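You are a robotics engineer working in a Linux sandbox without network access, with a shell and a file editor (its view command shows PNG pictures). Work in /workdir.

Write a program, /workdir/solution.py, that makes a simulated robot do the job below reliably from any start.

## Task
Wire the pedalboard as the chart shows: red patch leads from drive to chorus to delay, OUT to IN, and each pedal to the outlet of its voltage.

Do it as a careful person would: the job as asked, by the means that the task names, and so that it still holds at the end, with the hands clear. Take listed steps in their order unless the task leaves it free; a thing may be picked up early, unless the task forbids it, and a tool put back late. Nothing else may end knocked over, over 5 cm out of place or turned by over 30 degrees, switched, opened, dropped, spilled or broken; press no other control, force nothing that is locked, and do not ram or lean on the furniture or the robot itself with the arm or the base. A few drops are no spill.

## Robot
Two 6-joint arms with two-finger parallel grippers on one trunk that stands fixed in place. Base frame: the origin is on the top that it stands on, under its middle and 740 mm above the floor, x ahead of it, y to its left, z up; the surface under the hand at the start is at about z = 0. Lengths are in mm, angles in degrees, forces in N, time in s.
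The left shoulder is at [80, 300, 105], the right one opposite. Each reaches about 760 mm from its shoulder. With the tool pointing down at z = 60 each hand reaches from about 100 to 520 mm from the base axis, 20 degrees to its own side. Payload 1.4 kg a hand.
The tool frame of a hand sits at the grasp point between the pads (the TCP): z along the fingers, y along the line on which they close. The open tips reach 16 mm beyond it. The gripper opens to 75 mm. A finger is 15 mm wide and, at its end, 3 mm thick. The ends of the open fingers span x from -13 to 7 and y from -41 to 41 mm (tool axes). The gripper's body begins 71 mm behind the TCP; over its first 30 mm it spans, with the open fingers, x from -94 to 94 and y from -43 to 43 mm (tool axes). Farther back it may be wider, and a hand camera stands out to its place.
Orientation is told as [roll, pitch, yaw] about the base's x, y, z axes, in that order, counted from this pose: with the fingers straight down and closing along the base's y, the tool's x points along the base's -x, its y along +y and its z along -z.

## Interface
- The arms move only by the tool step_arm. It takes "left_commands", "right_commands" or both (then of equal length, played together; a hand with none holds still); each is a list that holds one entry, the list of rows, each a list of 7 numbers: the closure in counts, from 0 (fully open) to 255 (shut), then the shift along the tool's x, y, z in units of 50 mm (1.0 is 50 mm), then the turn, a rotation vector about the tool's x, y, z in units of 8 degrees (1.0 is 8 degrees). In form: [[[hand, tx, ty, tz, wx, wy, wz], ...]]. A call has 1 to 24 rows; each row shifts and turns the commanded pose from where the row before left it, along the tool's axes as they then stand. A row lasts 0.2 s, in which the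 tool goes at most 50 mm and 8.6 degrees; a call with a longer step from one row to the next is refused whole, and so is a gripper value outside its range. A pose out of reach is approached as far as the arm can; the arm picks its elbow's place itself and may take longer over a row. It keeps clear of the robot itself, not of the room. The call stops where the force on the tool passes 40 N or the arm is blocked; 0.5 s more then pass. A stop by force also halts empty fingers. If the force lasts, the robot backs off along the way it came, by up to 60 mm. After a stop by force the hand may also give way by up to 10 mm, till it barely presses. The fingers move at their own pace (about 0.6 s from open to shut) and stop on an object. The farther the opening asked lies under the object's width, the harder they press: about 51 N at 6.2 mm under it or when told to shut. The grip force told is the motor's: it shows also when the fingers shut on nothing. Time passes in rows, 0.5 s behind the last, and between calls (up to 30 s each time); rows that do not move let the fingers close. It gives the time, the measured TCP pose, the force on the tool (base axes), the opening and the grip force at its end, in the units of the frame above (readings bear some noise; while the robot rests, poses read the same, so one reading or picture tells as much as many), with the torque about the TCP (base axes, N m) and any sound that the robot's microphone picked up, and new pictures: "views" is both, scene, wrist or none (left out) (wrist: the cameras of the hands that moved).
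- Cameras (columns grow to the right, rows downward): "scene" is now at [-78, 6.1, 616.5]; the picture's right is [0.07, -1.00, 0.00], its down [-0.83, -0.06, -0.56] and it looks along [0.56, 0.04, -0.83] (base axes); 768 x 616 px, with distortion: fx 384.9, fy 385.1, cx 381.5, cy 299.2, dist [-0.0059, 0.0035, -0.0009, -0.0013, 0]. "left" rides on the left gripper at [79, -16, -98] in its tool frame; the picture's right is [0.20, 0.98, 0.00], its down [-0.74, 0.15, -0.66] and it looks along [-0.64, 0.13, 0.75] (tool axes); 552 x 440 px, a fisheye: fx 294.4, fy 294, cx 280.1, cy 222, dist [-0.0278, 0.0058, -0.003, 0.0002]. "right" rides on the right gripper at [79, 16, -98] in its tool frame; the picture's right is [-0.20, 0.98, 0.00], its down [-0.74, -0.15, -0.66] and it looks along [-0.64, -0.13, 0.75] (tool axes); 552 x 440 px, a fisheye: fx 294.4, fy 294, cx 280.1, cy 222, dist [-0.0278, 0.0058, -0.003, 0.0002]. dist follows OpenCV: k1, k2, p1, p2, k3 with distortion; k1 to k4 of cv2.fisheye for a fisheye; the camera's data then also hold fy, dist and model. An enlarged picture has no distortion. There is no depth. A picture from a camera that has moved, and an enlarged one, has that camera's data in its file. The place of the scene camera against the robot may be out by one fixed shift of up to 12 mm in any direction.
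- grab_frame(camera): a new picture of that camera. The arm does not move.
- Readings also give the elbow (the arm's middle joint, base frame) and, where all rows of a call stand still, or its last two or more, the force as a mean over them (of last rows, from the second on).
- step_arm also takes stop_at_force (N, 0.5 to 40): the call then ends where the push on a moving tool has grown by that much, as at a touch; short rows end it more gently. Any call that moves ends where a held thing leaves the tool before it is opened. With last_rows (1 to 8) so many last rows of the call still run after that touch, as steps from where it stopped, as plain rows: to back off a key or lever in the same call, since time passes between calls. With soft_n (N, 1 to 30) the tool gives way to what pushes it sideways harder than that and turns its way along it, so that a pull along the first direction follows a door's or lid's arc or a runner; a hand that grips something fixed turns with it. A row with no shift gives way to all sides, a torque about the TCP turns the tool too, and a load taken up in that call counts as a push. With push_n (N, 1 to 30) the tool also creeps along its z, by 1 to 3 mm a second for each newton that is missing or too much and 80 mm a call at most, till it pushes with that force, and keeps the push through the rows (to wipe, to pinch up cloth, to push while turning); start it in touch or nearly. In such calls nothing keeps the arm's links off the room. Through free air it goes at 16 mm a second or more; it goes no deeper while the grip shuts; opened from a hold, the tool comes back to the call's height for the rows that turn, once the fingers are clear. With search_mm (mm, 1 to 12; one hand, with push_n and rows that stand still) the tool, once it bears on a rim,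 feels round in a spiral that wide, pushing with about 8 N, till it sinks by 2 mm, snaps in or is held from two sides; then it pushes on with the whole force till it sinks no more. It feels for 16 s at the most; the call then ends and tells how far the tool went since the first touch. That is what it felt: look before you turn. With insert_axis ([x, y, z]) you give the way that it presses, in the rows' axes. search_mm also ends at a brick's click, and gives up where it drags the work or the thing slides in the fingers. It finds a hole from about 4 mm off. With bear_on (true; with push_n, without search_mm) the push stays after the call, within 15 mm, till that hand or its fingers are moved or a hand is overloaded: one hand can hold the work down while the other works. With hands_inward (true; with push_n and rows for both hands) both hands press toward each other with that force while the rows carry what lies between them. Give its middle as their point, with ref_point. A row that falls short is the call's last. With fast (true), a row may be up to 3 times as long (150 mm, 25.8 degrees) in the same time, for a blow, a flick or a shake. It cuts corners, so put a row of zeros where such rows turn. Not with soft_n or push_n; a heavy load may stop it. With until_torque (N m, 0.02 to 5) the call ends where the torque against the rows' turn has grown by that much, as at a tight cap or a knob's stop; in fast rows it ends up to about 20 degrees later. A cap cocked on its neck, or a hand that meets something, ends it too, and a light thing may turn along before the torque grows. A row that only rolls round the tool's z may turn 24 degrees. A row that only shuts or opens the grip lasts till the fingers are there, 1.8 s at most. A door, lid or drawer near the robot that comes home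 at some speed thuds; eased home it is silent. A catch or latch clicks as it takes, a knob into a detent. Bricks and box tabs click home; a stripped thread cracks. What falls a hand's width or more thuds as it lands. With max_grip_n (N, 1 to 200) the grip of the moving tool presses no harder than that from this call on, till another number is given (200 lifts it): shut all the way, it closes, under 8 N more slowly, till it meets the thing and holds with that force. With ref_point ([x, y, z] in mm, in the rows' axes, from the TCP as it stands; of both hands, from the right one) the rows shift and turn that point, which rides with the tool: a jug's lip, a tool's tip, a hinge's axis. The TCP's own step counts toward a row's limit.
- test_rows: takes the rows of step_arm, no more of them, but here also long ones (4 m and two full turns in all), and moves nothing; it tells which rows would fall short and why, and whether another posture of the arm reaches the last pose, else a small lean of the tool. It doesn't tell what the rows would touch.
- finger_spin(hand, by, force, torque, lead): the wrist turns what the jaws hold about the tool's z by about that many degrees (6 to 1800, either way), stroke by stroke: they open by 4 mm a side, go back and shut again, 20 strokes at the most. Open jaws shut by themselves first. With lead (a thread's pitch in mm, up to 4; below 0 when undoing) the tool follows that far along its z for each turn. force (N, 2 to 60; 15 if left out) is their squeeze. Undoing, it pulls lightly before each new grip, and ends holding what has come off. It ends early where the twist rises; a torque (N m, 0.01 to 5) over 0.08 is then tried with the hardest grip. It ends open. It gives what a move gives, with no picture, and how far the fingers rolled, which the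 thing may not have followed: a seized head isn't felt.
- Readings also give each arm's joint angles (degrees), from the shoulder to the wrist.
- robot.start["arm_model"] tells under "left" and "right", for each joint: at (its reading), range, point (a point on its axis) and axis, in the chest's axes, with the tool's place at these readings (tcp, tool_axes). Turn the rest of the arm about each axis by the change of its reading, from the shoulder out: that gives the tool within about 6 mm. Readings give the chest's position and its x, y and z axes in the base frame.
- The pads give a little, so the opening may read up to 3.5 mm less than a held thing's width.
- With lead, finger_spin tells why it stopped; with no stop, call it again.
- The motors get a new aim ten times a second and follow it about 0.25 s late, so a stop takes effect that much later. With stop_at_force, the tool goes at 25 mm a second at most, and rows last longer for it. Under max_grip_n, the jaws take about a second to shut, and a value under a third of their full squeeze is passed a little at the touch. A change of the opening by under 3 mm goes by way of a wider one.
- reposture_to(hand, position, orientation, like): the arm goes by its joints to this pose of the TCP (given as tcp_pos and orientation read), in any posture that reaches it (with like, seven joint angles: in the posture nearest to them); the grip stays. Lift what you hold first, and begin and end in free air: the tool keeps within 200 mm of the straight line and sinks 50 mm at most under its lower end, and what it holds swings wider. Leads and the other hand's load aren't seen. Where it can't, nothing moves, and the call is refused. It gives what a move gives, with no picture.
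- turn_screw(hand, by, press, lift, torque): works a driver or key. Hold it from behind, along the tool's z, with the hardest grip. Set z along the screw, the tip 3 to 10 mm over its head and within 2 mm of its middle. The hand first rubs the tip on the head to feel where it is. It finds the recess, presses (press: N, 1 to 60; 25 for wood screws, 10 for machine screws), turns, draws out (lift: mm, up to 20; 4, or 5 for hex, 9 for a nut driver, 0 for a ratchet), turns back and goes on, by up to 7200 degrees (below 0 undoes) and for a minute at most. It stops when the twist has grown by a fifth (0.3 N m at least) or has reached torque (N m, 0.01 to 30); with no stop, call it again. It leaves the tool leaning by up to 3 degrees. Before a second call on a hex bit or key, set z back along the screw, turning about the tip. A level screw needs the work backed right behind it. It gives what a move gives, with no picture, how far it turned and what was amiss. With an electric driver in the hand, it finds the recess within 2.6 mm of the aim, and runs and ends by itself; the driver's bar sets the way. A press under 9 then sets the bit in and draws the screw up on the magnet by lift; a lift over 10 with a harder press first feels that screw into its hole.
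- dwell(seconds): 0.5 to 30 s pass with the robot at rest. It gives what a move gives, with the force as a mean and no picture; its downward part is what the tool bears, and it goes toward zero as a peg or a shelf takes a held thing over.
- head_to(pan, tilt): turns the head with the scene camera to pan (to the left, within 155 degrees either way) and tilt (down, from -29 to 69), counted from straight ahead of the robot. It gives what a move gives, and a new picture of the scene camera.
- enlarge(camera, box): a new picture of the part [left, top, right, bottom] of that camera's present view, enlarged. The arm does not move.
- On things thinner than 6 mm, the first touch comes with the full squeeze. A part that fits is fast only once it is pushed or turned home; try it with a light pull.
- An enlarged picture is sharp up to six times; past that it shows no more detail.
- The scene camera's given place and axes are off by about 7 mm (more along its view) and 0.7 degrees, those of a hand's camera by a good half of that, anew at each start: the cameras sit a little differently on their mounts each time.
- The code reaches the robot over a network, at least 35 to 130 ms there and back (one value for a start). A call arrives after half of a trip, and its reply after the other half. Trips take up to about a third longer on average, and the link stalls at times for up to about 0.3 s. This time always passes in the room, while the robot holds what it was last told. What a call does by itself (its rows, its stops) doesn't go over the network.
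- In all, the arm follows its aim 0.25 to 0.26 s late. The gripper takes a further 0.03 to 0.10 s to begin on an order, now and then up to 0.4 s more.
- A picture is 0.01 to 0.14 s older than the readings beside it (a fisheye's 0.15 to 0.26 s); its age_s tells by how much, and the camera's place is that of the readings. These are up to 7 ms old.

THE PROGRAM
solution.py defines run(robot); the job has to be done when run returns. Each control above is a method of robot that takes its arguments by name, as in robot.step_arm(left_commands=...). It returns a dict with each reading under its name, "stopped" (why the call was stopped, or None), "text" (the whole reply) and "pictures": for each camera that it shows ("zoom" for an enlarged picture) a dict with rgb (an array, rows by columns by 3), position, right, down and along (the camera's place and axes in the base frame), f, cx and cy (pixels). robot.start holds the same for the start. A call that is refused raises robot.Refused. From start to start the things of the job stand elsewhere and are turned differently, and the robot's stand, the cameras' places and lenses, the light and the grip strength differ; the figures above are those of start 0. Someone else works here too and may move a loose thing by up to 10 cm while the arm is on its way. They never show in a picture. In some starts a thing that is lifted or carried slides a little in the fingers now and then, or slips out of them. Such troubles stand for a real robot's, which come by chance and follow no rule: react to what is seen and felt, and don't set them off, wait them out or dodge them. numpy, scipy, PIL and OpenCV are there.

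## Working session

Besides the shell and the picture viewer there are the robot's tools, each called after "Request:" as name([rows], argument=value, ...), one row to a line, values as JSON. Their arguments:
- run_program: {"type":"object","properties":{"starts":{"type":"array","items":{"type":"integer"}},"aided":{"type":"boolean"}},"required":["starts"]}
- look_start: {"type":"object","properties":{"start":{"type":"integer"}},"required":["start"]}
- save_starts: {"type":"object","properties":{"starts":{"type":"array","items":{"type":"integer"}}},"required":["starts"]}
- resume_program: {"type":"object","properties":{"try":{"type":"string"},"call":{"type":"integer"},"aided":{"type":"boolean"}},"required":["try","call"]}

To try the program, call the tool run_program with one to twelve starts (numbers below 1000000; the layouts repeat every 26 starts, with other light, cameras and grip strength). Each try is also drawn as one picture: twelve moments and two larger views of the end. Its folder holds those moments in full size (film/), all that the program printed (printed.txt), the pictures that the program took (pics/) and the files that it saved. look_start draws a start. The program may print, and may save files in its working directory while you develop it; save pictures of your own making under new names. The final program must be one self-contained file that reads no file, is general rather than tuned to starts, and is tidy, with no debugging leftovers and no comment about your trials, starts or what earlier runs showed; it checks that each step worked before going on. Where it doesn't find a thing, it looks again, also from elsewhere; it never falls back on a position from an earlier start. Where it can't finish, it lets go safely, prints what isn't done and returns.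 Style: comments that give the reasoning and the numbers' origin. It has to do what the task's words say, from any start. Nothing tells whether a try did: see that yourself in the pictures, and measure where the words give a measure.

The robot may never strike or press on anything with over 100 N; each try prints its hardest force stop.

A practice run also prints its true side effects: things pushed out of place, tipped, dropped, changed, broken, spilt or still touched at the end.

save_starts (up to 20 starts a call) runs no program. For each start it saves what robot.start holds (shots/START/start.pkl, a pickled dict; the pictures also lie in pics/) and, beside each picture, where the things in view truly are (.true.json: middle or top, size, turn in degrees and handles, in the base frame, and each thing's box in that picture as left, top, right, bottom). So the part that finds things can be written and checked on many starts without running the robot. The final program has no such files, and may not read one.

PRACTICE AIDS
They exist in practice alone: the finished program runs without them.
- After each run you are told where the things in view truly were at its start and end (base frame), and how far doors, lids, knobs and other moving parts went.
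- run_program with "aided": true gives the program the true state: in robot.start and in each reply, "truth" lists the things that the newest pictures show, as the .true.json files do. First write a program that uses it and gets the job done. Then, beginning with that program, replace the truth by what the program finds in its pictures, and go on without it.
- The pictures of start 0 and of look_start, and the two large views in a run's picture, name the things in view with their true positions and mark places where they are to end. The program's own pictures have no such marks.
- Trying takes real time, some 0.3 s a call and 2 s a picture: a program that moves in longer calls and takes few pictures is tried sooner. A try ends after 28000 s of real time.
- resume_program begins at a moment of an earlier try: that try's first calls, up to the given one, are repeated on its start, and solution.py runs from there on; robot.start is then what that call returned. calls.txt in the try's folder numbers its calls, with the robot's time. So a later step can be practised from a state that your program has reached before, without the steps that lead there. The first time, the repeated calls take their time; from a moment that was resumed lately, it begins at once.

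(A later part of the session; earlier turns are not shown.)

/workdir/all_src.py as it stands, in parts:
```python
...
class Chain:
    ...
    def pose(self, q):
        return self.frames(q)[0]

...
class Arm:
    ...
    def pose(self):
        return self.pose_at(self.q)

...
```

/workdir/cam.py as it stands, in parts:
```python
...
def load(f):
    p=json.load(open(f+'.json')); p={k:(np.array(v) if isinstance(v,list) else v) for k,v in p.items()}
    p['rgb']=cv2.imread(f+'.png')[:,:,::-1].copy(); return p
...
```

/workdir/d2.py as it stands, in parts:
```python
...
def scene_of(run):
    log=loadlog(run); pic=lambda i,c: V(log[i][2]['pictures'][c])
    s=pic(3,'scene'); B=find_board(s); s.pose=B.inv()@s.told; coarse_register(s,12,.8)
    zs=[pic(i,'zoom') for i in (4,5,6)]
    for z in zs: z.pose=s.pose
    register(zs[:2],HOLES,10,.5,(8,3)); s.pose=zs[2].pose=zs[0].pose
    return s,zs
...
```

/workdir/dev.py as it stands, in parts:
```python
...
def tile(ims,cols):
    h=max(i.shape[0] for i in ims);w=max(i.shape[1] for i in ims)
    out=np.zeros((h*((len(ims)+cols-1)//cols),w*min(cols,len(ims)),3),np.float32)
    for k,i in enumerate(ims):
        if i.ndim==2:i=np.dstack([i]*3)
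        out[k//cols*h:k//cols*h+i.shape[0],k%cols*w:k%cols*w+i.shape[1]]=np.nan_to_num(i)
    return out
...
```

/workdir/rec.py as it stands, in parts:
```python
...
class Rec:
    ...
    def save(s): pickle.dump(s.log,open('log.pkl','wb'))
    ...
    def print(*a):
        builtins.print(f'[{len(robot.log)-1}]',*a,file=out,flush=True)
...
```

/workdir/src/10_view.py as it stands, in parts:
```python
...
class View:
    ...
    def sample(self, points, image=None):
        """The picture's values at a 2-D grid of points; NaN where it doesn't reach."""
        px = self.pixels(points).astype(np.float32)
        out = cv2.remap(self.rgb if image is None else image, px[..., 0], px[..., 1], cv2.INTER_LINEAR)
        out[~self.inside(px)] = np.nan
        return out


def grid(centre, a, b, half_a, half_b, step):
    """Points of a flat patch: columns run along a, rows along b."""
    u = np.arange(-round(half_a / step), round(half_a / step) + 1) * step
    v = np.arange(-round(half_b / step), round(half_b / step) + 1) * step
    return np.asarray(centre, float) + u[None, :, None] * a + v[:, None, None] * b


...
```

```bash
cd /workdir; cat src/50_table.py; echo ------; cat ex.py; echo -----; cat e.py; echo -----; cat rec.py; echo ----; cat dev.py d2.py t8.py
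```

```text
# ---------------------------------------------------------------------------------------------
# The table from above: where plugs lie, and which cable joins which
# ---------------------------------------------------------------------------------------------
TABLE = grid([-30, -60, 4.0], Y, X, 500, 310, 1.0)        # all that the arms reach, at a cable's top
LINK = 5.0                                        # mm between the points of a traced cable


def turn_between(a, b):
    return np.abs((a - b + 180) % 360 - 180)


def apart(points, others):
    """Each point's distance to the nearest of the others."""
    return np.linalg.norm(points[:, None] - others, axis=-1).min(1)


def disc(size):
    return cv2.getStructuringElement(cv2.MORPH_ELLIPSE, (size, size))


def cells(points):
    """Row and column of points in a map of TABLE."""
    at = np.rint(np.asarray(points)[..., :2] - TABLE[0, 0, :2]).astype(int)
    return at[..., 0].clip(0, TABLE.shape[0] - 1), at[..., 1].clip(0, TABLE.shape[1] - 1)


def way_of(yaw):
    a = np.radians(yaw)
    return np.stack([np.cos(a), np.sin(a)], -1)


class Lying:
    """A plug seen on the table: the middle of its body, its heading, and how well it matched."""

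    def __init__(self, kind, middle, yaw, score=1.0):
        self.kind, self.middle, self.yaw, self.score = kind, np.array(middle[:2], float), float(yaw), score

    def at(self, s):
        """The point of its axis that lies s mm behind the tip."""
        return self.middle + np.multiply.outer(self.kind.pin + self.kind.body / 2 - s, way_of(self.yaw))

    @property
    def pose(self):
        return plug_pose([*self.at(0.0), self.kind.radius], self.yaw)


# What a plug looks like from above, as tests that must all pass. Each names a map, a range behind
# the tip, some distances from the axis (mm), and whether the map is high (1) or low (0) there.
LOOKS = {
    BARREL: [("solid", (12, 34), (0, 3.8), 1), ("solid", (12, 16), (3.5,), 1), ("black", (12, 34), (9,), 0),
             ("black", (38, 56), (0,), 1), ("black", (40, 52), (6,), 0), ("black", (-1, 5), (5.5,), 0),
             ("near", (-10, -6), (0, 2), 0)],
    PATCH: [("red", (66, 84), (0, 1.5), 1), ("red", (66, 72), (2.7,), 1), ("red", (66, 80), (6.5,), 0),
            ("red", (34, 60), (0, 3), 0), ("hidden", (20, 60), (0,), 0), ("edge", (32, 62), (7,), 1),
            ("edge", (2, 28), (3.1,), 1)]}


class Overhead:
    """Maps of the table's plane, put together from pictures; the earlier ones are the sharper."""

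    def __init__(self, views):
        rgb = np.zeros(TABLE.shape, np.float32)
        for view in views[::-1]:
            part = view.sample(TABLE)
            rgb = np.where(np.isnan(part), rgb, part)
        self.rgb = rgb = rgb + 3
        # The bare table is what has the prevailing hue. All else is judged against its local colour.
        tint = np.log(cv2.blur(rgb, (3, 3)) / np.median(rgb[rgb[..., 0] > 3][::7], 0))
        bare = ((np.ptp(tint, axis=-1) < 0.3) & (np.abs(tint[..., 0]) < 0.6)).astype(np.float32)
        ratio = rgb / np.maximum(cv2.blur(rgb * bare[..., None], (61, 61)) + 0.01 * rgb[bare > 0][::7].mean(0), 1)
        ratio *= cv2.blur(bare, (61, 61))[..., None] + 0.01
        hidden = cv2.morphologyEx(1 - bare, cv2.MORPH_OPEN, disc(25))       # board, robot, unseen
        self.maps = {"black": np.clip((0.62 - ratio[..., 0]) / 0.2, 0, 1),
                     "red": np.clip((ratio[..., 0] / ratio[..., 1] - 1.45) / 0.5, 0, 1) * (ratio[..., 0] > 0.25),
                     "hidden": hidden}
        self.maps["solid"] = cv2.morphologyEx(self.maps["black"], cv2.MORPH_CLOSE, disc(3))   # without highlights
        self.maps["near"] = cv2.dilate(self.maps["black"], disc(5))
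        shade = cv2.GaussianBlur(np.log(rgb.mean(-1)), (0, 0), 0.6)
        self.slope = np.dstack(np.gradient(shade))

    def match(self, kind, middles, yaws):
        """How well plugs with these middles and headings agree with the maps, from 0 to 1."""
        ahead, aside, marks = way_of(yaws)[:, None], way_of(yaws + 90)[:, None], []
        for name, (s0, s1), offsets, high in LOOKS[kind]:
            s, t = np.meshgrid(np.arange(s0, s1 + 1, 2.0), np.unique(np.r_[offsets, -np.array(offsets)]))
            at = cells(middles[:, None] + (kind.pin + kind.body / 2 - s.reshape(-1, 1)) * ahead
                       + t.reshape(-1, 1) * aside)
            if name == "edge":
                value = np.abs((self.slope[at] * aside).sum(-1))
                value = (value / (value + 0.04)).mean(1) / 0.75
            else:
                value = self.maps[name][at].mean(1)
            marks.append(value if high else 1 - value)
        return (np.mean(marks, 0) + np.min(marks, 0)) / 2

    def plugs(self, kind, least=0.65):
        """All that looks like a plug of this kind, the best first."""
        free = self.maps["hidden"] == 0
        if kind is BARREL:                        # its body is thicker than a cable
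            seeds = (cv2.erode(self.maps["solid"], disc(7)) > 0.5) & free
        else:                                     # its boot is red, 22 mm behind the body's middle
            seeds = (cv2.erode(self.maps["red"], disc(3)) > 0.5) & free
        seeds = TABLE[::2, ::2, :2][seeds[::2, ::2]]
        if not len(seeds):
            return []
        yaws = np.tile(np.arange(-180, 180, 8.0), len(seeds))
        middles = np.repeat(seeds, 45, 0) + (kind is PATCH) * 22 * way_of(yaws)
        scores = np.concatenate([self.match(kind, middles[k:k + 20000], yaws[k:k + 20000])
                                 for k in range(0, len(yaws), 20000)])
        rng, found = np.random.default_rng(0), []
        while scores.max() > least - 0.12 and len(found) < 14:
            best = np.r_[middles[scores.argmax()], yaws[scores.argmax()]]
            scores[np.linalg.norm(middles - best[:2], axis=1) < 9] = 0
            for spread in (1.0, 0.6, 0.4):
                tries = best + spread * rng.normal(0, [2, 2, 4], (300, 3))
                fit = self.match(kind, tries[:, :2], tries[:, 2])
                best = tries[np.argsort(-fit)[:12]].mean(0)
            found.append(Lying(kind, best, best[2], fit.max()))
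        plugs = []
        for plug in sorted(found, key=lambda p: -p.score):    # of two that share a body or boot, keep the better
            own = plug.at(np.linspace(kind.pin + 6, kind.length, 9))
            if plug.score > least and all(np.sort(apart(own, p.at(np.arange(0, kind.length + 20, 2.0))))[2] > 5.5
                                          for p in plugs):
                plugs.append(plug)
        return plugs

    def traces(self, kind, start, ends):
        """Follow the cable from one plug's boot by a beam search. For each of the other plugs: the
        cost of the best smooth line of a cable's length that ends there, and that line. Last comes
        the best line with no set end, as far as the cable shows."""
        cable = np.minimum(cv2.GaussianBlur(self.maps["red" if kind is PATCH else "black"], (0, 0), 1.0) / 0.85, 1)
        missing = np.where(self.maps["hidden"] > 0, 0.45 - 0.2 * cable, 1 - cable)
        bends = np.array([-24, -17, -11, -6, -2.5, 0, 2.5, 6, 11, 17, 24])
        offsets = np.repeat(np.arange(-2, 3.0), 5)[:, None] * way_of(start.yaw + 90)
        at, yaw = start.at(kind.length) + offsets, start.yaw + 180 + np.tile(np.arange(-10, 11.0, 5), 5)
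        bend, cost, history = np.zeros(25), np.zeros(25), [(at, np.zeros(25, int))]

        def line_to(index, steps):
            line = []
            for points, parents in history[steps::-1]:
                line.append(points[index])
                index = parents[index]
            return np.array(line[::-1])

        results = [(np.inf, None)] * len(ends)
        for n in range(1, int(1.15 * kind.cable / LINK)):
            parent, change = np.repeat(np.arange(len(at)), len(bends)), np.tile(bends, len(at))
            yaw = yaw[parent] + change
            stride = LINK * way_of(yaw)
            at = at[parent] + stride
            cost = (cost[parent] + (missing[cells(at)] + missing[cells(at - stride / 2)]) / 2
                    + (change / 40) ** 2 + ((change - bend[parent]) / 40) ** 2)
            order = np.argsort(cost)
            state = np.rint(np.c_[at / 2, yaw % 360 / 8][order]) @ [1e6, 1e3, 1]
            keep = order[np.sort(np.unique(state, return_index=True)[1])[:700]]
            at, yaw, bend, cost = at[keep], yaw[keep], change[keep], cost[keep]
            history.append((at, parent[keep]))
            short = abs(n * LINK / kind.cable - 1)
            for k, end in enumerate(ends if short < 0.2 else []):
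                total = (cost + (np.linalg.norm(at - end.at(kind.length), axis=1) / 4) ** 2
                         + (turn_between(yaw, end.yaw) / 25) ** 2 + (short / 0.06) ** 2)
                if total.min() < results[k][0]:
                    results[k] = total.min(), line_to(total.argmin(), n)
        line = line_to(0, int(0.95 * kind.cable / LINK))
        shown = np.cumsum(0.2 - missing[cells(line)])
        return results + [(np.inf, line[:shown.argmax() + 1])]


class End:
    """One plug of a lead: in a socket, or else where it was last seen lying."""

    def __init__(self, kind):
        self.kind, self.mate, self.socket, self.seen, self.cable = kind, None, None, None, None
        self.stirred = False                      # may it have moved since?
        self.failures = 0


def identify(overhead, ends, plugged):
    """Tell which of the plugs in sight is which end, by the cables that join them and by where
    the ends were before. `plugged` maps the ends that are in sockets to how they show from above."""
    kind, free = ends[0].kind, [end for end in ends if end not in plugged]
    found = [p for p in overhead.plugs(kind)
             if all(np.linalg.norm(p.middle - q.middle) > 14 or turn_between(p.yaw, q.yaw) > 20
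                    for q in plugged.values())][:len(free) + 2]
    anchors = [end.mate for end in free if end.mate in plugged]
    n, starts = len(found), found + [plugged[end] for end in anchors]
    traces = [overhead.traces(kind, start, starts) for start in starts]
    untraced = 14.0                               # clear traces cost 2 to 6; a hidden cable tells nothing
    joined = np.array([[t[0] for t in row[:-1]] for row in traces]).reshape(len(starts), len(starts))
    joined = np.pad(np.minimum(np.minimum(joined, joined.T), untraced), (0, 1), constant_values=untraced)
    for i, j in np.ndindex(n, n):                 # at a pinch, the two plugs of a lead lie close
        joined[i, j] += min(np.linalg.norm(found[i].middle - found[j].middle) / 30, 3.5)
    # Try every way to share out the plugs; -1 stands for an end that isn't in sight.
    ways = np.array([way for way in itertools.product(range(-1, n), repeat=len(free))
                     if len(set(way) - {-1}) == len(way) - way.count(-1)])
    cost = np.zeros(len(ways))
    for k, end in enumerate(free):
        own = [25 * max(0.95 - p.score, 0) for p in found]
        for i, p in enumerate(found if end.seen else []):
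            moved = np.linalg.norm(p.middle - end.seen.middle) + turn_between(p.yaw, end.seen.yaw) / 4
            own[i] += min(moved / 5, 1.5 if end.stirred else 4) + moved / 70
        cost += np.array(own + [7.0])[ways[:, k]]
        if end.mate in plugged:
            cost += joined[ways[:, k], n + anchors.index(end.mate)]
        else:
            cost += joined[ways[:, k], ways[:, free.index(end.mate)]] / 2
    index = dict(zip(free, ways[cost.argmin()]))
    index.update({end: n + k for k, end in enumerate(anchors)})
    for end, i in index.items():
        j = index[end.mate]
        end.seen, end.cable, end.stirred = starts[i] if i >= 0 else None, None, False
        if i >= 0:
            options = [traces[i][j], (traces[j][i][0], traces[j][i][1][::-1])] if j >= 0 else []
            end.cable = min(options + [(untraced, traces[i][-1][1])], key=lambda t: t[0])[1]


------
def zoom(robot,cam,c,w,h=None):
    h=h or w
    return View(robot.enlarge(camera=cam,box=[int(c[0]-w/2),int(c[1]-h/2),int(c[0]+w/2),int(c[1]+h/2)])['pictures']['zoom'])
def extra(r): return [l for l in r['text'].split('\n') if not l.startswith(('right','chest','head','left_','left j'))]
def sync(robot,a):
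    "after a replay: rebuild the command from the logged rows"
    st=robot.log[0][2]; cmd=Pose(Rotation.from_euler('xyz',st[a.side+'_orientation'],degrees=True).as_matrix()@DOWN,st[a.side+'_tcp_pos'])
    for n,k,r in robot.log:
        if n=='step_arm' and a.side+'_commands' in k:
            for row in k[a.side+'_commands'][0]: cmd=cmd@Pose(turn(np.array(row[4:])*8),np.array(row[1:4])*50)
    a.take([r for n,k,r in robot.log if n=='step_arm'][-1]); a.restart(); a.command=cmd
def skip(robot):
    while robot.old: getattr(robot,robot.old[0][0])()
-----
def park(a):
    s=1 if a.side=='left' else -1
    a.move(a.base@tool_pose([310,330*s,260],7*s,35),speed=48,rest=0)
def run(robot):
    arms={h:Arm(robot,h,Pose()) for h in ('left','right')}
    for a in arms.values(): park(a)
    s=View(robot.head_to(pan=0,tilt=56)['pictures']['scene'])
    B=find_board(s); s.pose=B.inv()@s.told; print('coarse',coarse_register(s,12,.8))
    zs=[zoom(robot,'scene',s.pixels(np.array([x,y,0.])),256,205) for x,y in ((-130,130),(-130,-280),(110,-370))]
    for z in zs: z.pose=s.pose
    print('holes',len(register(zs[:2],HOLES,10,.5,(8,3))))
    s.pose=zs[0].pose
    marks=HOLES+print_marks(zs[:2])
    seen=s.told@s.pose.inv(); B=Pose(turn(heading(seen.R[:,0])*Z),seen.p*[1,1,0]); print('B',B.p,heading(B.R[:,0]))
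    for a,g in ((arms['left'],tool_pose([-70,100,100],0,20)),(arms['right'],tool_pose([-70,-150,100],0,20))):
        a.base=B.inv(); a.opening=34
        a.move(g,speed=48,rest=4,look=True)
        v=a.view(a.reply['pictures'][a.side]); p=v.pose; a.mount=a.read.inv()@v.told
        c=coarse_register(v,15,3); f=register([v],marks,5,2)
        z=zoom(robot,a.side,(277,180),120); z.pose=a.mount
        print(a.side,round(c,2),len(f),v.pose.minus(p),'tips',fingertip_shift(z,a.gap),a.mount.p)
-----
import pickle, glob as _glob, os as _os
def _loadlog(run):
    d=_glob.glob(f'/workdir/runs/{run}*')[0]
    log=pickle.load(open(d+'/log.pkl','rb'))
    fs={}
    for f in sorted(_glob.glob(d+'/pics/*.png'),key=lambda f:int(_os.path.basename(f).split('_')[0])):
        fs.setdefault(f[:-4].split('_')[-1],[]).append(f)
    for n,k,r in log[::-1]:
        for c,p in r.get('pictures',{}).items():
            if 'file' not in p: p['file']=fs[c].pop()
    return log
class Rec:
    def __init__(s,robot,resume=None):
        s.robot=robot; s.Refused=robot.Refused; s.old=[]
        if resume:
            s.old=_loadlog(resume[0])[:resume[1]+1]; s.start=s.fat(s.old.pop(0)[2])
        else: s.start=robot.start
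        s.log=[('start',{},s.slim(s.start))]
    def fat(s,r):
        return dict(r,pictures={c:dict(p,rgb=cv2.imread(p['file'])[:,:,::-1].copy()) for c,p in r['pictures'].items()})
    def slim(s,r):
        return {k:({c:{a:b for a,b in p.items() if a!='rgb'} for c,p in v.items()} if k=='pictures' else v) for k,v in r.items()}
    def __getattr__(s,n):
        def f(**k):
            if s.old:
                n0,k,r=s.old.pop(0); assert n0==n,(n0,n,len(s.log)); r=s.fat(r)
            else: r=getattr(s.robot,n)(**k)
            s.log.append((n,k,s.slim(r))); return r
        return f
    def save(s): pickle.dump(s.log,open('log.pkl','wb'))
_run=run
def run(robot):
    global print
    import builtins
    np.set_printoptions(precision=2,suppress=True,linewidth=200)
    robot=Rec(robot,globals().get('RESUME'))
    out=open('out.txt','w')
    def print(*a):
        builtins.print(f'[{len(robot.log)-1}]',*a,file=out,flush=True)
    try: _run(robot)
    finally: robot.save()
----
import glob, pickle, json, sys, os
_src=''.join(open(f).read() for f in sorted(glob.glob('/workdir/src/*.py')))
open('/workdir/all_src.py','w').write(_src)
exec(compile(_src,'/workdir/all_src.py','exec'))
np.set_printoptions(precision=2,suppress=True,linewidth=220)
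def loadpic(f):
    f=f[:-4] if f.endswith('.png') else f
    p=json.load(open(f+'.json')); p['rgb']=cv2.imread(f+'.png')[:,:,::-1].copy(); return p
_r=open('/workdir/rec.py').read();exec(_r[:_r.index('class Rec')]);loadlog=_loadlog
def V(p):
    if 'rgb' not in p: p=dict(p,rgb=cv2.imread(p['file'])[:,:,::-1].copy())
    return View(p)
def save(im,name='a'):
    cv2.imwrite(f'/workdir/v/{name}.png',np.nan_to_num(im).clip(0,255).astype(np.uint8)[...,::-1] if im.ndim==3 else np.nan_to_num(im).clip(0,255).astype(np.uint8))
def tile(ims,cols):
    h=max(i.shape[0] for i in ims);w=max(i.shape[1] for i in ims)
    out=np.zeros((h*((len(ims)+cols-1)//cols),w*min(cols,len(ims)),3),np.float32)
    for k,i in enumerate(ims):
        if i.ndim==2:i=np.dstack([i]*3)
        out[k//cols*h:k//cols*h+i.shape[0],k%cols*w:k%cols*w+i.shape[1]]=np.nan_to_num(i)
    return out
def toolpose(r,h): return Pose(Rotation.from_euler('xyz',r[h+'_orientation'],degrees=True).as_matrix()@DOWN,r[h+'_tcp_pos'])
def draw_plug(v,kind,pose,tool=None,gap=0,col=(0,255,0),im=None):
    im=v.rgb.copy() if im is None else im
    pts,_,_=outline(kind,pose.inv()(v.pose.p))
    hid=behind_fingers((tool.inv()@pose)(pts),tool.inv()(v.pose.p),gap) if tool is not None else np.zeros(len(pts),bool)
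    for p,hh in zip(v.pixels(pose(pts)),hid): cv2.circle(im,tuple(int(round(x)) for x in p),1,(0,0,255) if hh else col,-1)
    return im
from dev import *
def scene_of(run):
    log=loadlog(run); pic=lambda i,c: V(log[i][2]['pictures'][c])
    s=pic(3,'scene'); B=find_board(s); s.pose=B.inv()@s.told; coarse_register(s,12,.8)
    zs=[pic(i,'zoom') for i in (4,5,6)]
    for z in zs: z.pose=s.pose
    register(zs[:2],HOLES,10,.5,(8,3)); s.pose=zs[2].pose=zs[0].pose
    return s,zs
def mosaic(views,step=1.0,z=3):
    g=grid([-40,-90,z],-Y,-X,440,300,step); out=np.full(g.shape,np.nan,np.float32)
    for v in views[::-1]:
        im=v.sample(g); ok=~np.isnan(im[...,0]); out[ok]=im[ok]
    return out
def show_top(o,plugs=(),lines=(),crop=None,mask=False):
    im=np.ascontiguousarray(o.rgb.copy())
    if mask: im=np.ascontiguousarray(np.dstack([255*o.maps['red'],255*o.maps['black'],160*o.maps['hidden']]))
    P=lambda p:tuple(int(v) for v in cells(p)[::-1])
    for k,l in enumerate(lines):
        if l is not None:
            for p in l: cv2.circle(im,P(p),1,[(0,255,255),(255,0,255),(255,255,0),(255,255,255),(80,160,255)][k%5],-1)
    for p in plugs:
        cv2.line(im,P(p.at(0.)),P(p.at(p.kind.length)),(0,255,0),1); cv2.circle(im,P(p.at(0.)),2,(0,255,0),-1)
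    im=np.ascontiguousarray(im[::-1,::-1])
    for p in plugs:
        c=P(p.at(-8.)); cv2.putText(im,'%.2f'%p.score,(im.shape[1]-c[0],im.shape[0]-c[1]),0,.4,(255,255,255),1)
    return im
from d2 import *
import time
ims=[]
def leads(kind,n):
    ends=[End(kind) for _ in range(2*n)]
    for k,e in enumerate(ends): e.mate=ends[k^1]
    return ends
for n in range(26,38):
    s,zs=scene_of(f'012_start{n}'); t=time.time(); o=Overhead(zs+[s]); t1=time.time()
    allp=[];lines=[]
    for kind,m in ((PATCH,2),(BARREL,3)):
        ends=leads(kind,m); identify(o,ends,{})
        print(n,kind.name,np.array([p.score for p in o.plugs(kind)]),[ (round(np.linalg.norm(e.seen.middle-e.mate.seen.middle)),len(e.cable)*5,len(e.mate.cable)*5) if e.seen and e.mate.seen else None for e in ends[::2]],end=' ')
        allp+=[e.seen for e in ends if e.seen]; lines+=[e.cable for e in ends[::2]]
    print('   t',round(time.time()-t1,2))
    ims.append(show_top(o,allp,lines)[100:,100:900])
save(tile([ims[i] for i in (4,8,9,11)],2))
```

View /workdir/start0/pics/000_scene.png

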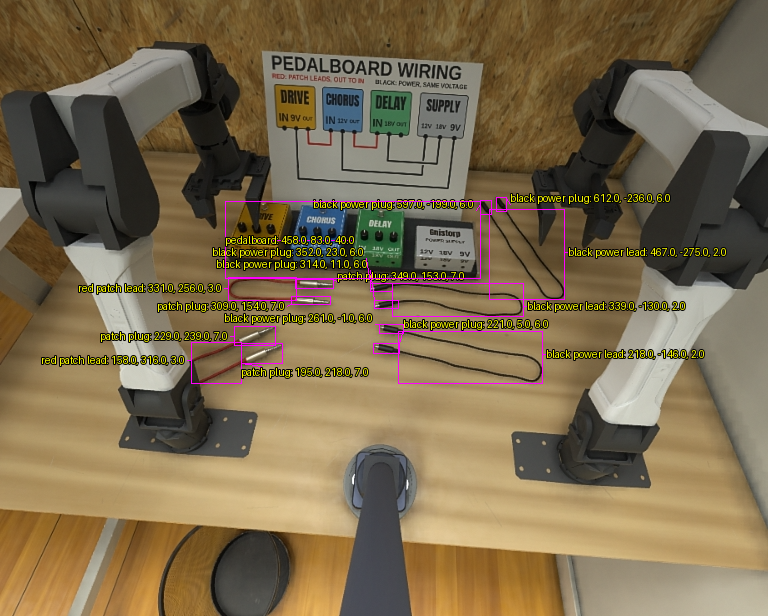

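View /workdir/v/a.png

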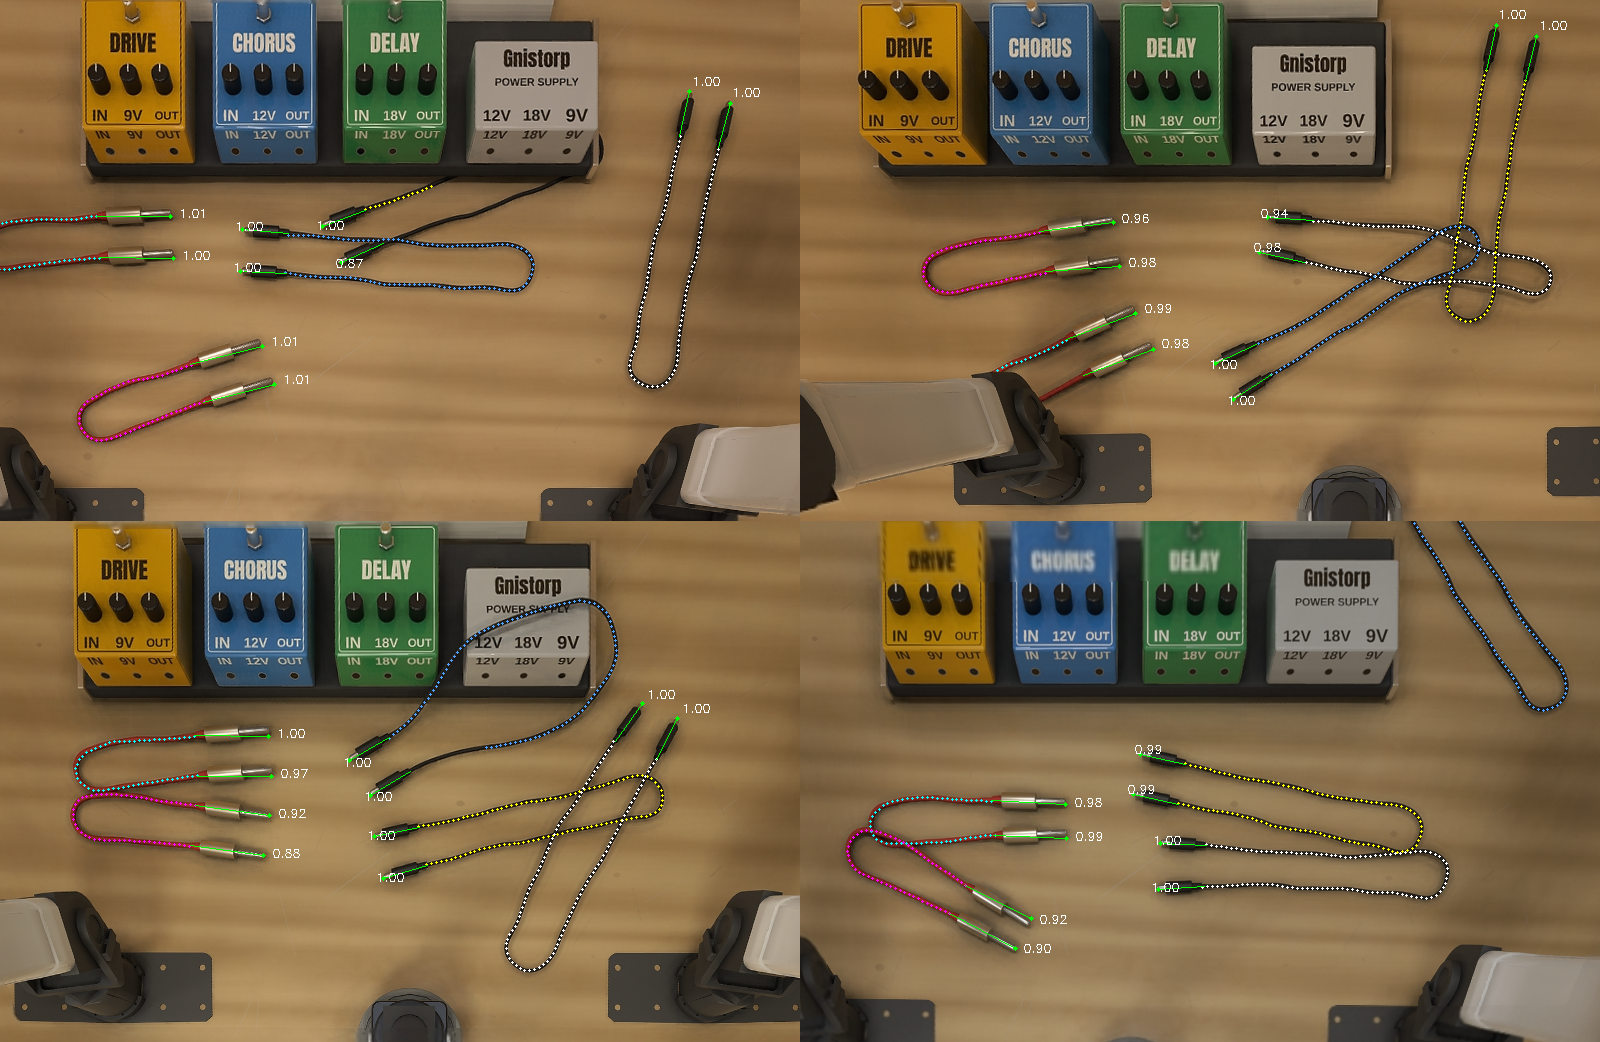

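```bash
cd /workdir; ls runs/012_start30 runs/012_start30/pics; cat runs/012_start30/out.txt; cat runs/012_start30/printed.txt; ls shots/4; python -c "
import json;print(json.dumps(json.load(open('shots/4/pics/000_scene.true.json')))[:3000])" 2>/dev/null || ls shots/4/*; python - <<'E'
from dev import *
log=loadlog('012_start30')
print(log[0][2]['arm_model']['left'])
print(log[1][2]['text'])
E
```

```text
runs/012_start30:
calls.txt
film
film.png
log.pkl
out.txt
pics
printed.txt
solution.py

runs/012_start30/pics:
000_left.json
000_left.png
000_right.json
000_right.png
000_scene.json
000_scene.png
003_scene.json
003_scene.png
004_zoom.json
004_zoom.png
005_zoom.json
005_zoom.png
006_zoom.json
006_zoom.png
007_left.json
007_left.png
008_zoom.json
008_zoom.png
009_right.json
009_right.png
011_zoom.json
011_zoom.png
[3] coarse 0.6683949945711196
[6] holes 15
[6] B [398.39  -7.07   0.  ] 0.2099689207153837
[8] left 0.79 18 [-5.91 -2.07 -4.55  2.06  0.01 -1.57] tips None [ 77.52 -15.86 -98.69]
[10] right 0.45 15 [ 13.01 -16.    -3.22  -0.59   4.39   0.67] tips None [ 79.28  16.57 -97.17]
pics
start.pkl
{"time_s": 0.0, "things": [{"name": "red patch lead", "centre": [178.0, 209.0, 3.0], "corners": [[173.0, 263.0, 2.0], [145.0, 253.0, 2.0], [179.0, 138.0, 7.0], [217.0, 150.0, 7.0]], "top_z": 7.0, "box": [223, 325, 299, 370]}, {"name": "patch plug", "centre": [228.0, 117.0, 7.0], "size": [14.0, 14.0, 74.0], "yaw": -28.0, "tilt": 90, "foot_top_z": [0.0, 14.0], "box": [293, 313, 334, 328]}, {"name": "patch plug", "centre": [190.0, 105.0, 7.0], "size": [14.0, 14.0, 74.0], "yaw": -36.0, "tilt": 90, "foot_top_z": [0.0, 14.0], "box": [298, 332, 340, 348]}, {"name": "red patch lead", "centre": [340.0, 308.0, 3.0], "corners": [[349.0, 362.0, 2.0], [320.0, 360.0, 2.0], [324.0, 240.0, 7.0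], [364.0, 242.0, 7.0]], "top_z": 7.0, "box": [186, 259, 253, 285]}, {"name": "patch plug", "centre": [365.0, 207.0, 7.0], "size": [14.0, 14.0, 74.0], "yaw": -43.0, "tilt": 90, "foot_top_z": [0.0, 14.0], "box": [253, 256, 291, 263]}, {"name": "patch plug", "centre": [326.0, 205.0, 7.0], "size": [14.0, 14.0, 74.0], "yaw": -51.0, "tilt": 90, "foot_top_z": [0.0, 14.0], "box": [250, 272, 291, 281]}, {"name": "black power lead", "centre": [321.0, -72.0, 2.0], "corners": [[308.0, 58.0, 5.0], [298.0, -184.0, 2.0], [330.0, -187.0, 2.0], [348.0, 55.0, 5.0]], "top_z": 5.0, "box": [349, 264, 478, 288]}, {"name": "black power plug", "centre": [310.0, 78.0, 6.0], "size": [11.0, 11.0, 46.0], "yaw": 7.0, "tilt": 90, "foot_top_z": [0.0, 11.0], "box": [325, 278, 349, 285]}, {"name": "black power plug", "centre": [350.0, 76.0, 6.0], "size": [11.0, 11.0, 46.0], "yaw": 27.0, "tilt": 90, "foot_top_z": [0.0, 11.0], "box": [327, 262, 351, 267]}, {"name": "black power lead", "centre": [399.0, -148.0, 2.0], "corners": [[372.0, -20.0, 5.0], [335.0, -35.0, 6.0], [425.0, -259.0, 2.0], [455.0, -248.0, 2.0]], "top_z": 6.0, "box": [389, 222, 502, 269]}, {"name": "black power plug", "centre": [327.0, -16.0, 6.0], "size": [11.0, 11.0, 46.0], "yaw": -74.0, "tilt": 88, "foot_top_z": [0.0, 12.0], "box": [375, 267, 397, 278]}, {"name": "black power plug", "centre": [364.0, -1.0, 6.0], "size": [11.0, 11.0, 46.0], "yaw": 44.0, "tilt": 90, "foot_top_z": [0.0, 11.0], "box": [366, 252, 389, 262]}, {"name": "black power lead", "centre": [315.0, -331.0, 2.0], "corners": [[207.0, -293.0, 2.0], [200.0, -324.0, 2.0], [436.0, -377.0, 5.0], [444.0, -338.0, 5.0]], "top_z": 5.0, "box": [535, 223, 566, 332]}, {"name": "black power plug", "centre": [465.0, -342.0, 6.0], "size": [11.0, 11.0, 46.0], "yaw": -94.0, "tilt": 90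, "foot_top_z": [0.0, 11.0], "box": [534, 207, 540, 223]}, {"name": "black power plug", "centre": [457.0, -381.0, 6.0], "size": [11.0, 11.0, 46.0], "yaw": -91.0, "tilt": 90, "foot_top_z": [0.0, 11.0], "box": [553, 209, 559, 226]}, {"name": "pedalboard", "centre": [471.0, 3.0, 40.0], "size": [502.0, 142.0, 79.0], "yaw": -90.0, "tilt": 0, "foot_top_z": [0.0, 79.0], "box": [248, 177, 501, 246]}]}
{'at': [0.44, 24.98, 0.0, 78.22, 77.41, 89.17, 0.69], 'range': [[-148.0, 173.0], [-88.0, 118.0], [0.0, 0.0], [2.0, 175.0], [-88.0, 88.0], [2.0, 178.0], [-118.0, 118.0]], 'point': [[60.0, 300.0, -40.9], [80.0, 299.8, 0.0], [80.0, 299.8, 0.0], [191.5, 299.0, 239.3], [443.7, 297.0, 241.8], [482.4, 296.7, 167.4], [442.6, 296.5, 132.5]], 'axis': [[0.0, 0.0, -1.0], [0.0077, 1.0, 0.0], [0.0, 0.0, 0.0], [0.0077, 1.0, 0.0], [0.0077, 1.0, 0.0], [0.9999, -0.0077, -0.0106], [0.0107, 0.0144, 0.9998]], 'slides': [False, False, False, False, False, False, False], 'tcp': [397.2, 294.5, 2.0], 'tool_axes': [[-0.9999, -0.0043, 0.0108], [-0.0045, 0.9999, -0.0143], [-0.0107, -0.0144, -0.9998]]}
t: 2.0
left_tcp_pos: [306.6, 327.3, 261.4]
left_orientation: [-0.4, -35.4, 7.0]
left_force: [-1.5, -1.1, -3.0]
left_torque: [-0.03, -0.04, 0.02]
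left_finger_gap: 74.8
left_finger_force: 0.1
left_joint angles: [-6.5, -20.2, 0.0, 92.9, 71.9, 89.9, 0.4]
left_elbow: [-10.5, 291.2, 355.7]
right_tcp_pos: [397.9, -294.7, 122.7]
right_orientation: [0.7, 1.0, -0.3]
right_force: [0.1, 0.2, -0.3]
right_torque: [0.0, -0.02, 0.01]
right_finger_gap: 75.0
right_finger_force: 0.1
right_joint angles: [0.5, 25.8, 0.0, 73.6, 81.7, 89.3, 0.8]
right_elbow: [196.6, -297.6, 344.4]
left joints allow a turn about the tool's z of: [130.0, -130.0]
chest position: [0.2, -0.1, 105.1]
chest axes: [[1.0, 0.0, 0.0], [0.0, 1.0, 0.0], [0.0, 0.0, 1.0]]
head pan, tilt: [4.4, 49.6]
```

```bash
cd /workdir; for r in 005 011; do echo == $r; awk '/^def skip/{f=1} f' runs/${r}_start0/solution.py | sed -n '1,/^import pickle/p' | head -90; cat runs/${r}_start0/out.txt | cut -c1-220 | head -60; done; grep -n "def run" runs/005_start0/solution.py
```

```text
== 005
== 011
def skip(robot):
    while robot.old: getattr(robot,robot.old[0][0])()
def run(robot):
    B=Pose(np.eye(3),[391,83,0]); skip(robot); log=robot.log
    pic=lambda i,c: View(robot.fat(log[i][2])['pictures'][c])
    s=pic(0,'scene'); s.pose=B.inv()@s.told; coarse_register(s,10,.7)
    zs=[pic(2,'zoom'),pic(3,'zoom')]
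    for z in zs: z.pose=s.pose
    register(zs,HOLES,10,.5,(8,3)); marks=HOLES+print_marks(zs)
    L=Arm(robot,'left',B.inv()); sync(robot,L); L.opening=0
    L.errors=np.array([-0.7,-0.83,0.68,-0.42,-1.21,-0.74,0.81,1.34,-1.75]); L.bias=np.array([0,-.25,-.08,-.1,0,0]); L.lag=np.array([.35,.82,.87,.6,.58,.5])
    M=L.read.inv()@pic(22,'left').told
    z=pic(12,'zoom'); z.pose=M; L.mount=M.shifted(-fingertip_shift(z,34.1))
    T=tool_pose([0,0,0],0,20); T=T.shifted(-T(CORNER)); held=T.inv()@plug_pose([47,0,6],0)
    def inhand(held,z):
        z.pose=L.mount; h,st=fit_plug(z,PATCH,held,[4,.7,2,5,1],Pose(),12.7); print('inhand',held.R.T@(h.p-held.p),held.R.T@h.minus(held)[3:],st); return h
    held=inhand(held,pic(23,'zoom'))
    S=SOCKETS['delay',IN]; R=Arm(robot,'right',B.inv()); sync(robot,R); R.move(tool_pose([-90,-330,160]))
    def see(tag=''):
        v=L.view(L.reply['pictures'].get('left') if tag else None); f=register([v],marks,5,2)
        seen=v.pose@L.mount.inv()@held; res=seen.minus(L.pose@held)
        print(tag,len(f),'tip',seen.minus(Pose(p=S)),'res',res[:3],'dq',L.q-L.aim,'F',L.force,L.gap,extra(L.reply))
        return res
    def to(d,res,F=None,**k):
        L.move(Pose(p=S+d).nudged(-res)@held.inv(),**{**dict(speed=4,rest=3,look=True,push=None if F is None else (F*X,held.p)),**k})
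    res=see()
    to([-60,150,30],res,0,look=False,rest=0,speed=20)
    to([-60,0,30],res,0,look=False,rest=0,speed=20)
    to([-24,0,0],res,speed=20); res=see('far')
    to([-4,.2,.5],res); res=see(f'pre')
    depth=2
    for F in (2,2,2,2,2,2,3,4,5,6,7,8,9,10,11,12,14,16,18,20,22,24,26,0,-2,-4,-6,-8,-10,-12,-14,-16):
        if depth<0 and F<0: break
        to([depth+2*np.sign(F),.2,.5],res,F); r=see(f'push {depth:.1f} {F}')
        depth=min(30,(L.pose@held).p[0]+r[0])
    to([-20,0,0],res,0)
    inhand(held,zoom(robot,'left',(277,200),120))
RESUME=('005',24)
import pickle, glob as _glob, os as _os
[24] inhand [ 0.35 -0.09 -0.43] [ 0.    0.3  -0.09] 0.6690236075040531
[26]  11 tip [-17.67 172.8   -5.26  -0.15   0.7   -0.52] res [ 2.2  -2.4   0.19] dq [0. 0. 0. 0. 0. 0.] F [-5.8 -0.3 -1. ] 12.7 ['t: 33.3']
[29] far 20 tip [-27.72  -0.25  -2.51   0.09   0.4   -0.09] res [-1.77 -2.8  -2.98] dq [-0.11 -0.27  0.23 -0.25 -0.15 -0.23] F [-4.3  3.6 -2.1] 12.3 ['t: 45.6']
[30] pre 22 tip [-2.9  -1.8   2.31 -0.31 -0.3  -0.2 ] res [-1.5  -3.23 -3.04] dq [ 0.1  -0.05 -0.27 -0.01  0.02 -0.02] F [-5.5  3.2 -1.3] 12.3 ['t: 48.4']
[31] push 2.0 2 21 tip [ 6.84  0.29  0.67 -0.13 -0.4   0.08] res [-2.03 -3.62 -3.43] dq [-0.27  0.06 -0.03 -0.54  0.2  -0.17] F [-5.4  4.8 -2.4] 12.3 ['t: 50.1']
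[32] push 6.8 2 21 tip [ 9.7   0.19  0.36  0.12 -0.21 -0.07] res [-2.18 -3.71 -3.6 ] dq [-0.01 -0.01  0.04 -0.27  0.39 -0.05] F [-7.6  4.  -3.2] 12.3 ['t: 51.9']
[33] push 9.7 2 21 tip [10.1   0.19  0.35  0.31  0.13 -0.3 ] res [-2.11 -3.95 -3.5 ] dq [ 0.13 -0.13  0.09  0.21  0.25 -0.11] F [-9.2  4.4 -2. ] 12.3 ['t: 53.5']
[34] push 10.1 2 21 tip [10.1   0.19  0.35  0.29  0.18 -0.29] res [-2.11 -3.91 -3.6 ] dq [ 0.13 -0.25  0.23  0.12  0.17 -0.12] F [-7.8  4.7 -2. ] 12.3 ['t: 55.1']
[35] push 10.1 2 21 tip [10.1   0.18  0.35  0.28  0.24 -0.29] res [-2.09 -3.91 -3.53] dq [ 0.1  -0.19  0.14  0.23  0.1  -0.13] F [-8.1  4.2 -1.2] 12.3 ['t: 56.6']
[36] push 10.1 2 21 tip [10.11  0.19  0.35  0.27  0.27 -0.28] res [-2.08 -3.9  -3.52] dq [ 0.1  -0.19  0.14  0.23  0.1  -0.13] F [-7.8  3.4 -1.1] 12.3 ['t: 58.1']
[37] push 10.1 3 21 tip [10.64  0.19  0.34  0.27  0.41 -0.22] res [-2.53 -3.98 -3.56] dq [-0.03  0.03 -0.2   0.41  0.03 -0.14] F [-9.3  5.5 -2.2] 12.3 ['t: 59.7']
[38] push 10.6 4 21 tip [10.85  0.19  0.35  0.26  0.42 -0.21] res [-2.83 -4.07 -3.56] dq [-0.02  0.04 -0.21  0.44  0.06 -0.04] F [-10.1   4.5  -2. ] 12.3 ['t: 61.3']
[39] push 10.9 5 21 tip [11.17  0.19  0.38  0.28  0.36 -0.29] res [-2.83 -3.8  -3.82] dq [ 0.02 -0.   -0.18  0.37  0.11 -0.11] F [-9.6  2.1 -2.3] 12.3 ['t: 62.8']
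[40] push 11.2 6 21 tip [16.71  0.19  0.37 -0.28 -0.25  0.15] res [-2.94 -4.03 -3.95] dq [-0.46  0.12 -0.12 -0.72  0.14 -0.12] F [-8.1  2.4 -3. ] 12.3 ['t: 64.4']
[41] push 16.7 7 21 tip [17.91  0.15  0.31  0.05 -0.06 -0.29] res [-3.44 -4.   -4.15] dq [-0.04 -0.34  0.43 -0.57  0.29 -0.14] F [-13.6   4.1  -2. ] 12.3 ['t: 66.1']
[42] push 17.9 8 21 tip [18.29  0.14  0.3   0.31  0.27 -0.28] res [-3.81 -4.05 -4.02] dq [ 0.02 -0.03 -0.07  0.08  0.36  0.02] F [-14.    5.2  -1.5] 12.3 ['t: 67.7']
[43] push 18.3 9 21 tip [18.5   0.15  0.3   0.29  0.26 -0.26] res [-4.12 -4.05 -4.21] dq [ 0.04 -0.09 -0.01 -0.01  0.42  0.02] F [-15.3   4.1  -2.7] 12.3 ['t: 69.2']
[44] push 18.5 10 21 tip [18.85  0.13  0.33  0.36  0.18 -0.39] res [-4.38 -4.29 -4.39] dq [-0.04 -0.09 -0.05 -0.01  0.37 -0.15] F [-14.9   2.6  -2.2] 12.3 ['t: 70.8']
[45] push 18.8 11 21 tip [19.04  0.13  0.33  0.34  0.23 -0.39] res [-4.58 -4.37 -4.49] dq [-0.04 -0.08 -0.1   0.04  0.4  -0.06] F [-16.6   3.2  -1.9] 12.3 ['t: 72.3']
[46] push 19.0 12 21 tip [19.26  0.11  0.29  0.35  0.31 -0.43] res [-4.68 -4.41 -4.41] dq [-0.04 -0.14  0.06 -0.15  0.44 -0.17] F [-17.7   5.1  -2.4] 12.3 ['t: 73.8']
[47] push 19.3 14 21 tip [19.58  0.12  0.35  0.34  0.24 -0.44] res [-5.29 -4.49 -4.64] dq [-0.07 -0.1  -0.04 -0.17  0.52 -0.12] F [-19.3   3.8  -2.8] 12.3 ['t: 75.4']
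[48] push 19.6 16 17 tip [25.02  0.15  0.49 -0.22 -0.44  0.03] res [-5.71 -4.39 -5.01] dq [-0.48  0.07 -0.08 -1.23  0.65  0.03] F [-18.8   3.8  -3. ] 12.3 ['t: 77.0']
[49] push 25.0 18 2 tip [31.48  5.02  5.46  0.05 -1.3   0.78] res [-0. -0.  0.] dq [-0.08 -0.42  0.47 -0.82  0.75  0.32] F [-26.2   6.9  -3.5] 12.3 ['t: 78.7']
[50] push 30.0 20 0 tip [35.19  4.47  5.92  0.33 -1.19  0.99] res [-0. -0.  0.] dq [ 0.2  -0.29  0.14 -0.26  1.04  0.76] F [-29.7   5.4  -2.8] 12.3 ['t: 80.3']
[51] push 30.0 22 0 tip [37.77  4.    6.17  0.06 -1.59  1.18] res [-0. -0.  0.] dq [ 0.06 -0.2   0.1  -0.8   1.09  0.8 ] F [-27.8   3.3  -2.1] 12.3 ['t: 81.8']
[52] push 30.0 24 0 tip [43.23  2.68  7.09 -0.47 -2.41  1.46] res [-0. -0.  0.] dq [-0.2   0.05 -0.14 -1.78  1.18  0.77] F [-26.3   3.9  -3.8] 12.3 ['t: 83.3']
[53] push 30.0 26 0 tip [47.38 -0.37  6.68 -1.27 -3.04  1.51] res [-0. -0.  0.] dq [0. 0. 0. 0. 0. 0.] F [-1.   0.  -1.2] 12.3 ['t: 85.3', 'stops so far: 1', 'stopped in row 4 (left hand): the arm was blocked (hand on so
[54] push 30.0 0 0 tip [44.58 -2.65  6.49 -1.38 -2.94  0.98] res [ 0. -0.  0.] dq [-0.14  0.39 -0.2  -3.1   0.69  0.48] F [ 6.6 -5.3 -1.4] 12.3 ['t: 87.5', 'stops so far: 1']
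[55] push 30.0 -2 0 tip [43.55 -2.25  6.   -1.47 -2.84  1.24] res [-0. -0.  0.] dq [-0.3   0.59 -0.39 -3.05  0.61  0.61] F [ 8.4 -3.6 -0.9] 12.3 ['t: 89.0', 'stops so far: 1']
[56] push 30.0 -4 0 tip [42.23 -2.3   5.61 -1.57 -2.74  1.1 ] res [-0. -0.  0.] dq [-0.26  0.38 -0.04 -3.2   0.45  0.56] F [ 8.8 -3.4 -1.4] 12.3 ['t: 90.5', 'stops so far: 1']
[57] push 30.0 -6 0 tip [41.71 -2.22  5.32 -1.57 -2.64  1.2 ] res [-0. -0.  0.] dq [-0.23  0.38 -0.02 -3.11  0.42  0.7 ] F [12.4 -4.  -0.6] 12.3 ['t: 91.9', 'stops so far: 1']
[58] push 30.0 -8 0 tip [41.19 -2.23  5.14 -1.57 -2.54  1.2 ] res [-0. -0.  0.] dq [-0.22  0.37  0.   -3.03  0.37  0.74] F [13.2 -4.   0.6] 12.3 ['t: 93.3', 'stops so far: 1']
[59] push 30.0 -10 0 tip [40.17 -2.43  4.85 -1.57 -2.43  1.21] res [-0. -0.  0.] dq [-0.13  0.32  0.11 -2.98  0.33  0.85] F [14.7 -5.9  0.2] 12.3 ['t: 94.8', 'stops so far: 1']
[60] push 30.0 -12 0 tip [35.03 -2.38  4.64 -1.51 -1.73  0.95] res [-0. -0.  0.] dq [ 0.12 -0.08  0.44 -2.3  -0.04  0.96] F [14.6 -3.6 -0.6] 12.3 ['t: 96.2', 'stops so far: 1']
[61] push 30.0 -14 0 tip [-53.05  22.09 -16.65   4.69  16.03  -2.3 ] res [-0. -0.  0.] dq [ 2.31 -0.87  2.83 13.67 -6.76  0.85] F [ 1.2 -0.1  1.7] 12.3 ['t: 97.7', 'stops so far: 1']
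[63] inhand [ 0.2   0.19 -2.  ] [0.   2.32 0.25] 0.641588681248904
459:def run(robot):
499:def run(robot):cat: runs/005_start0/out.txt: No such file or directory
```

```bash
cd /workdir; cat > t9.py <<'E'
from d2 import *
ims=[]
for n in (26,27,30,31,34,37):
    s,zs=scene_of(f'012_start{n}')
    g=grid([245,0,150],-Y,-Z,400,170,1.5); im=np.ascontiguousarray(np.nan_to_num(s.sample(g)))
    for y in range(-300,301,100): cv2.line(im,(int((400-y)/1.5),0),(int((400-y)/1.5),12),(255,0,0),1); cv2.putText(im,str(y),(int((400-y)/1.5),24),0,.4,(255,255,0))
    ims.append(im); print(s.pose.p, zs[0].rgb.shape)
save(tile(ims,2))
E
python t9.py
```

```text
[-458.23  -77.6   610.08] (614, 768, 3)
[-468.98   30.36  615.82] (614, 768, 3)
[-480.92    2.17  605.29] (614, 768, 3)
[-473.13  -54.02  603.61] (614, 768, 3)
[-429.97 -211.27  602.02] (614, 768, 3)
[-489.36    3.11  606.98] (614, 768, 3)
```

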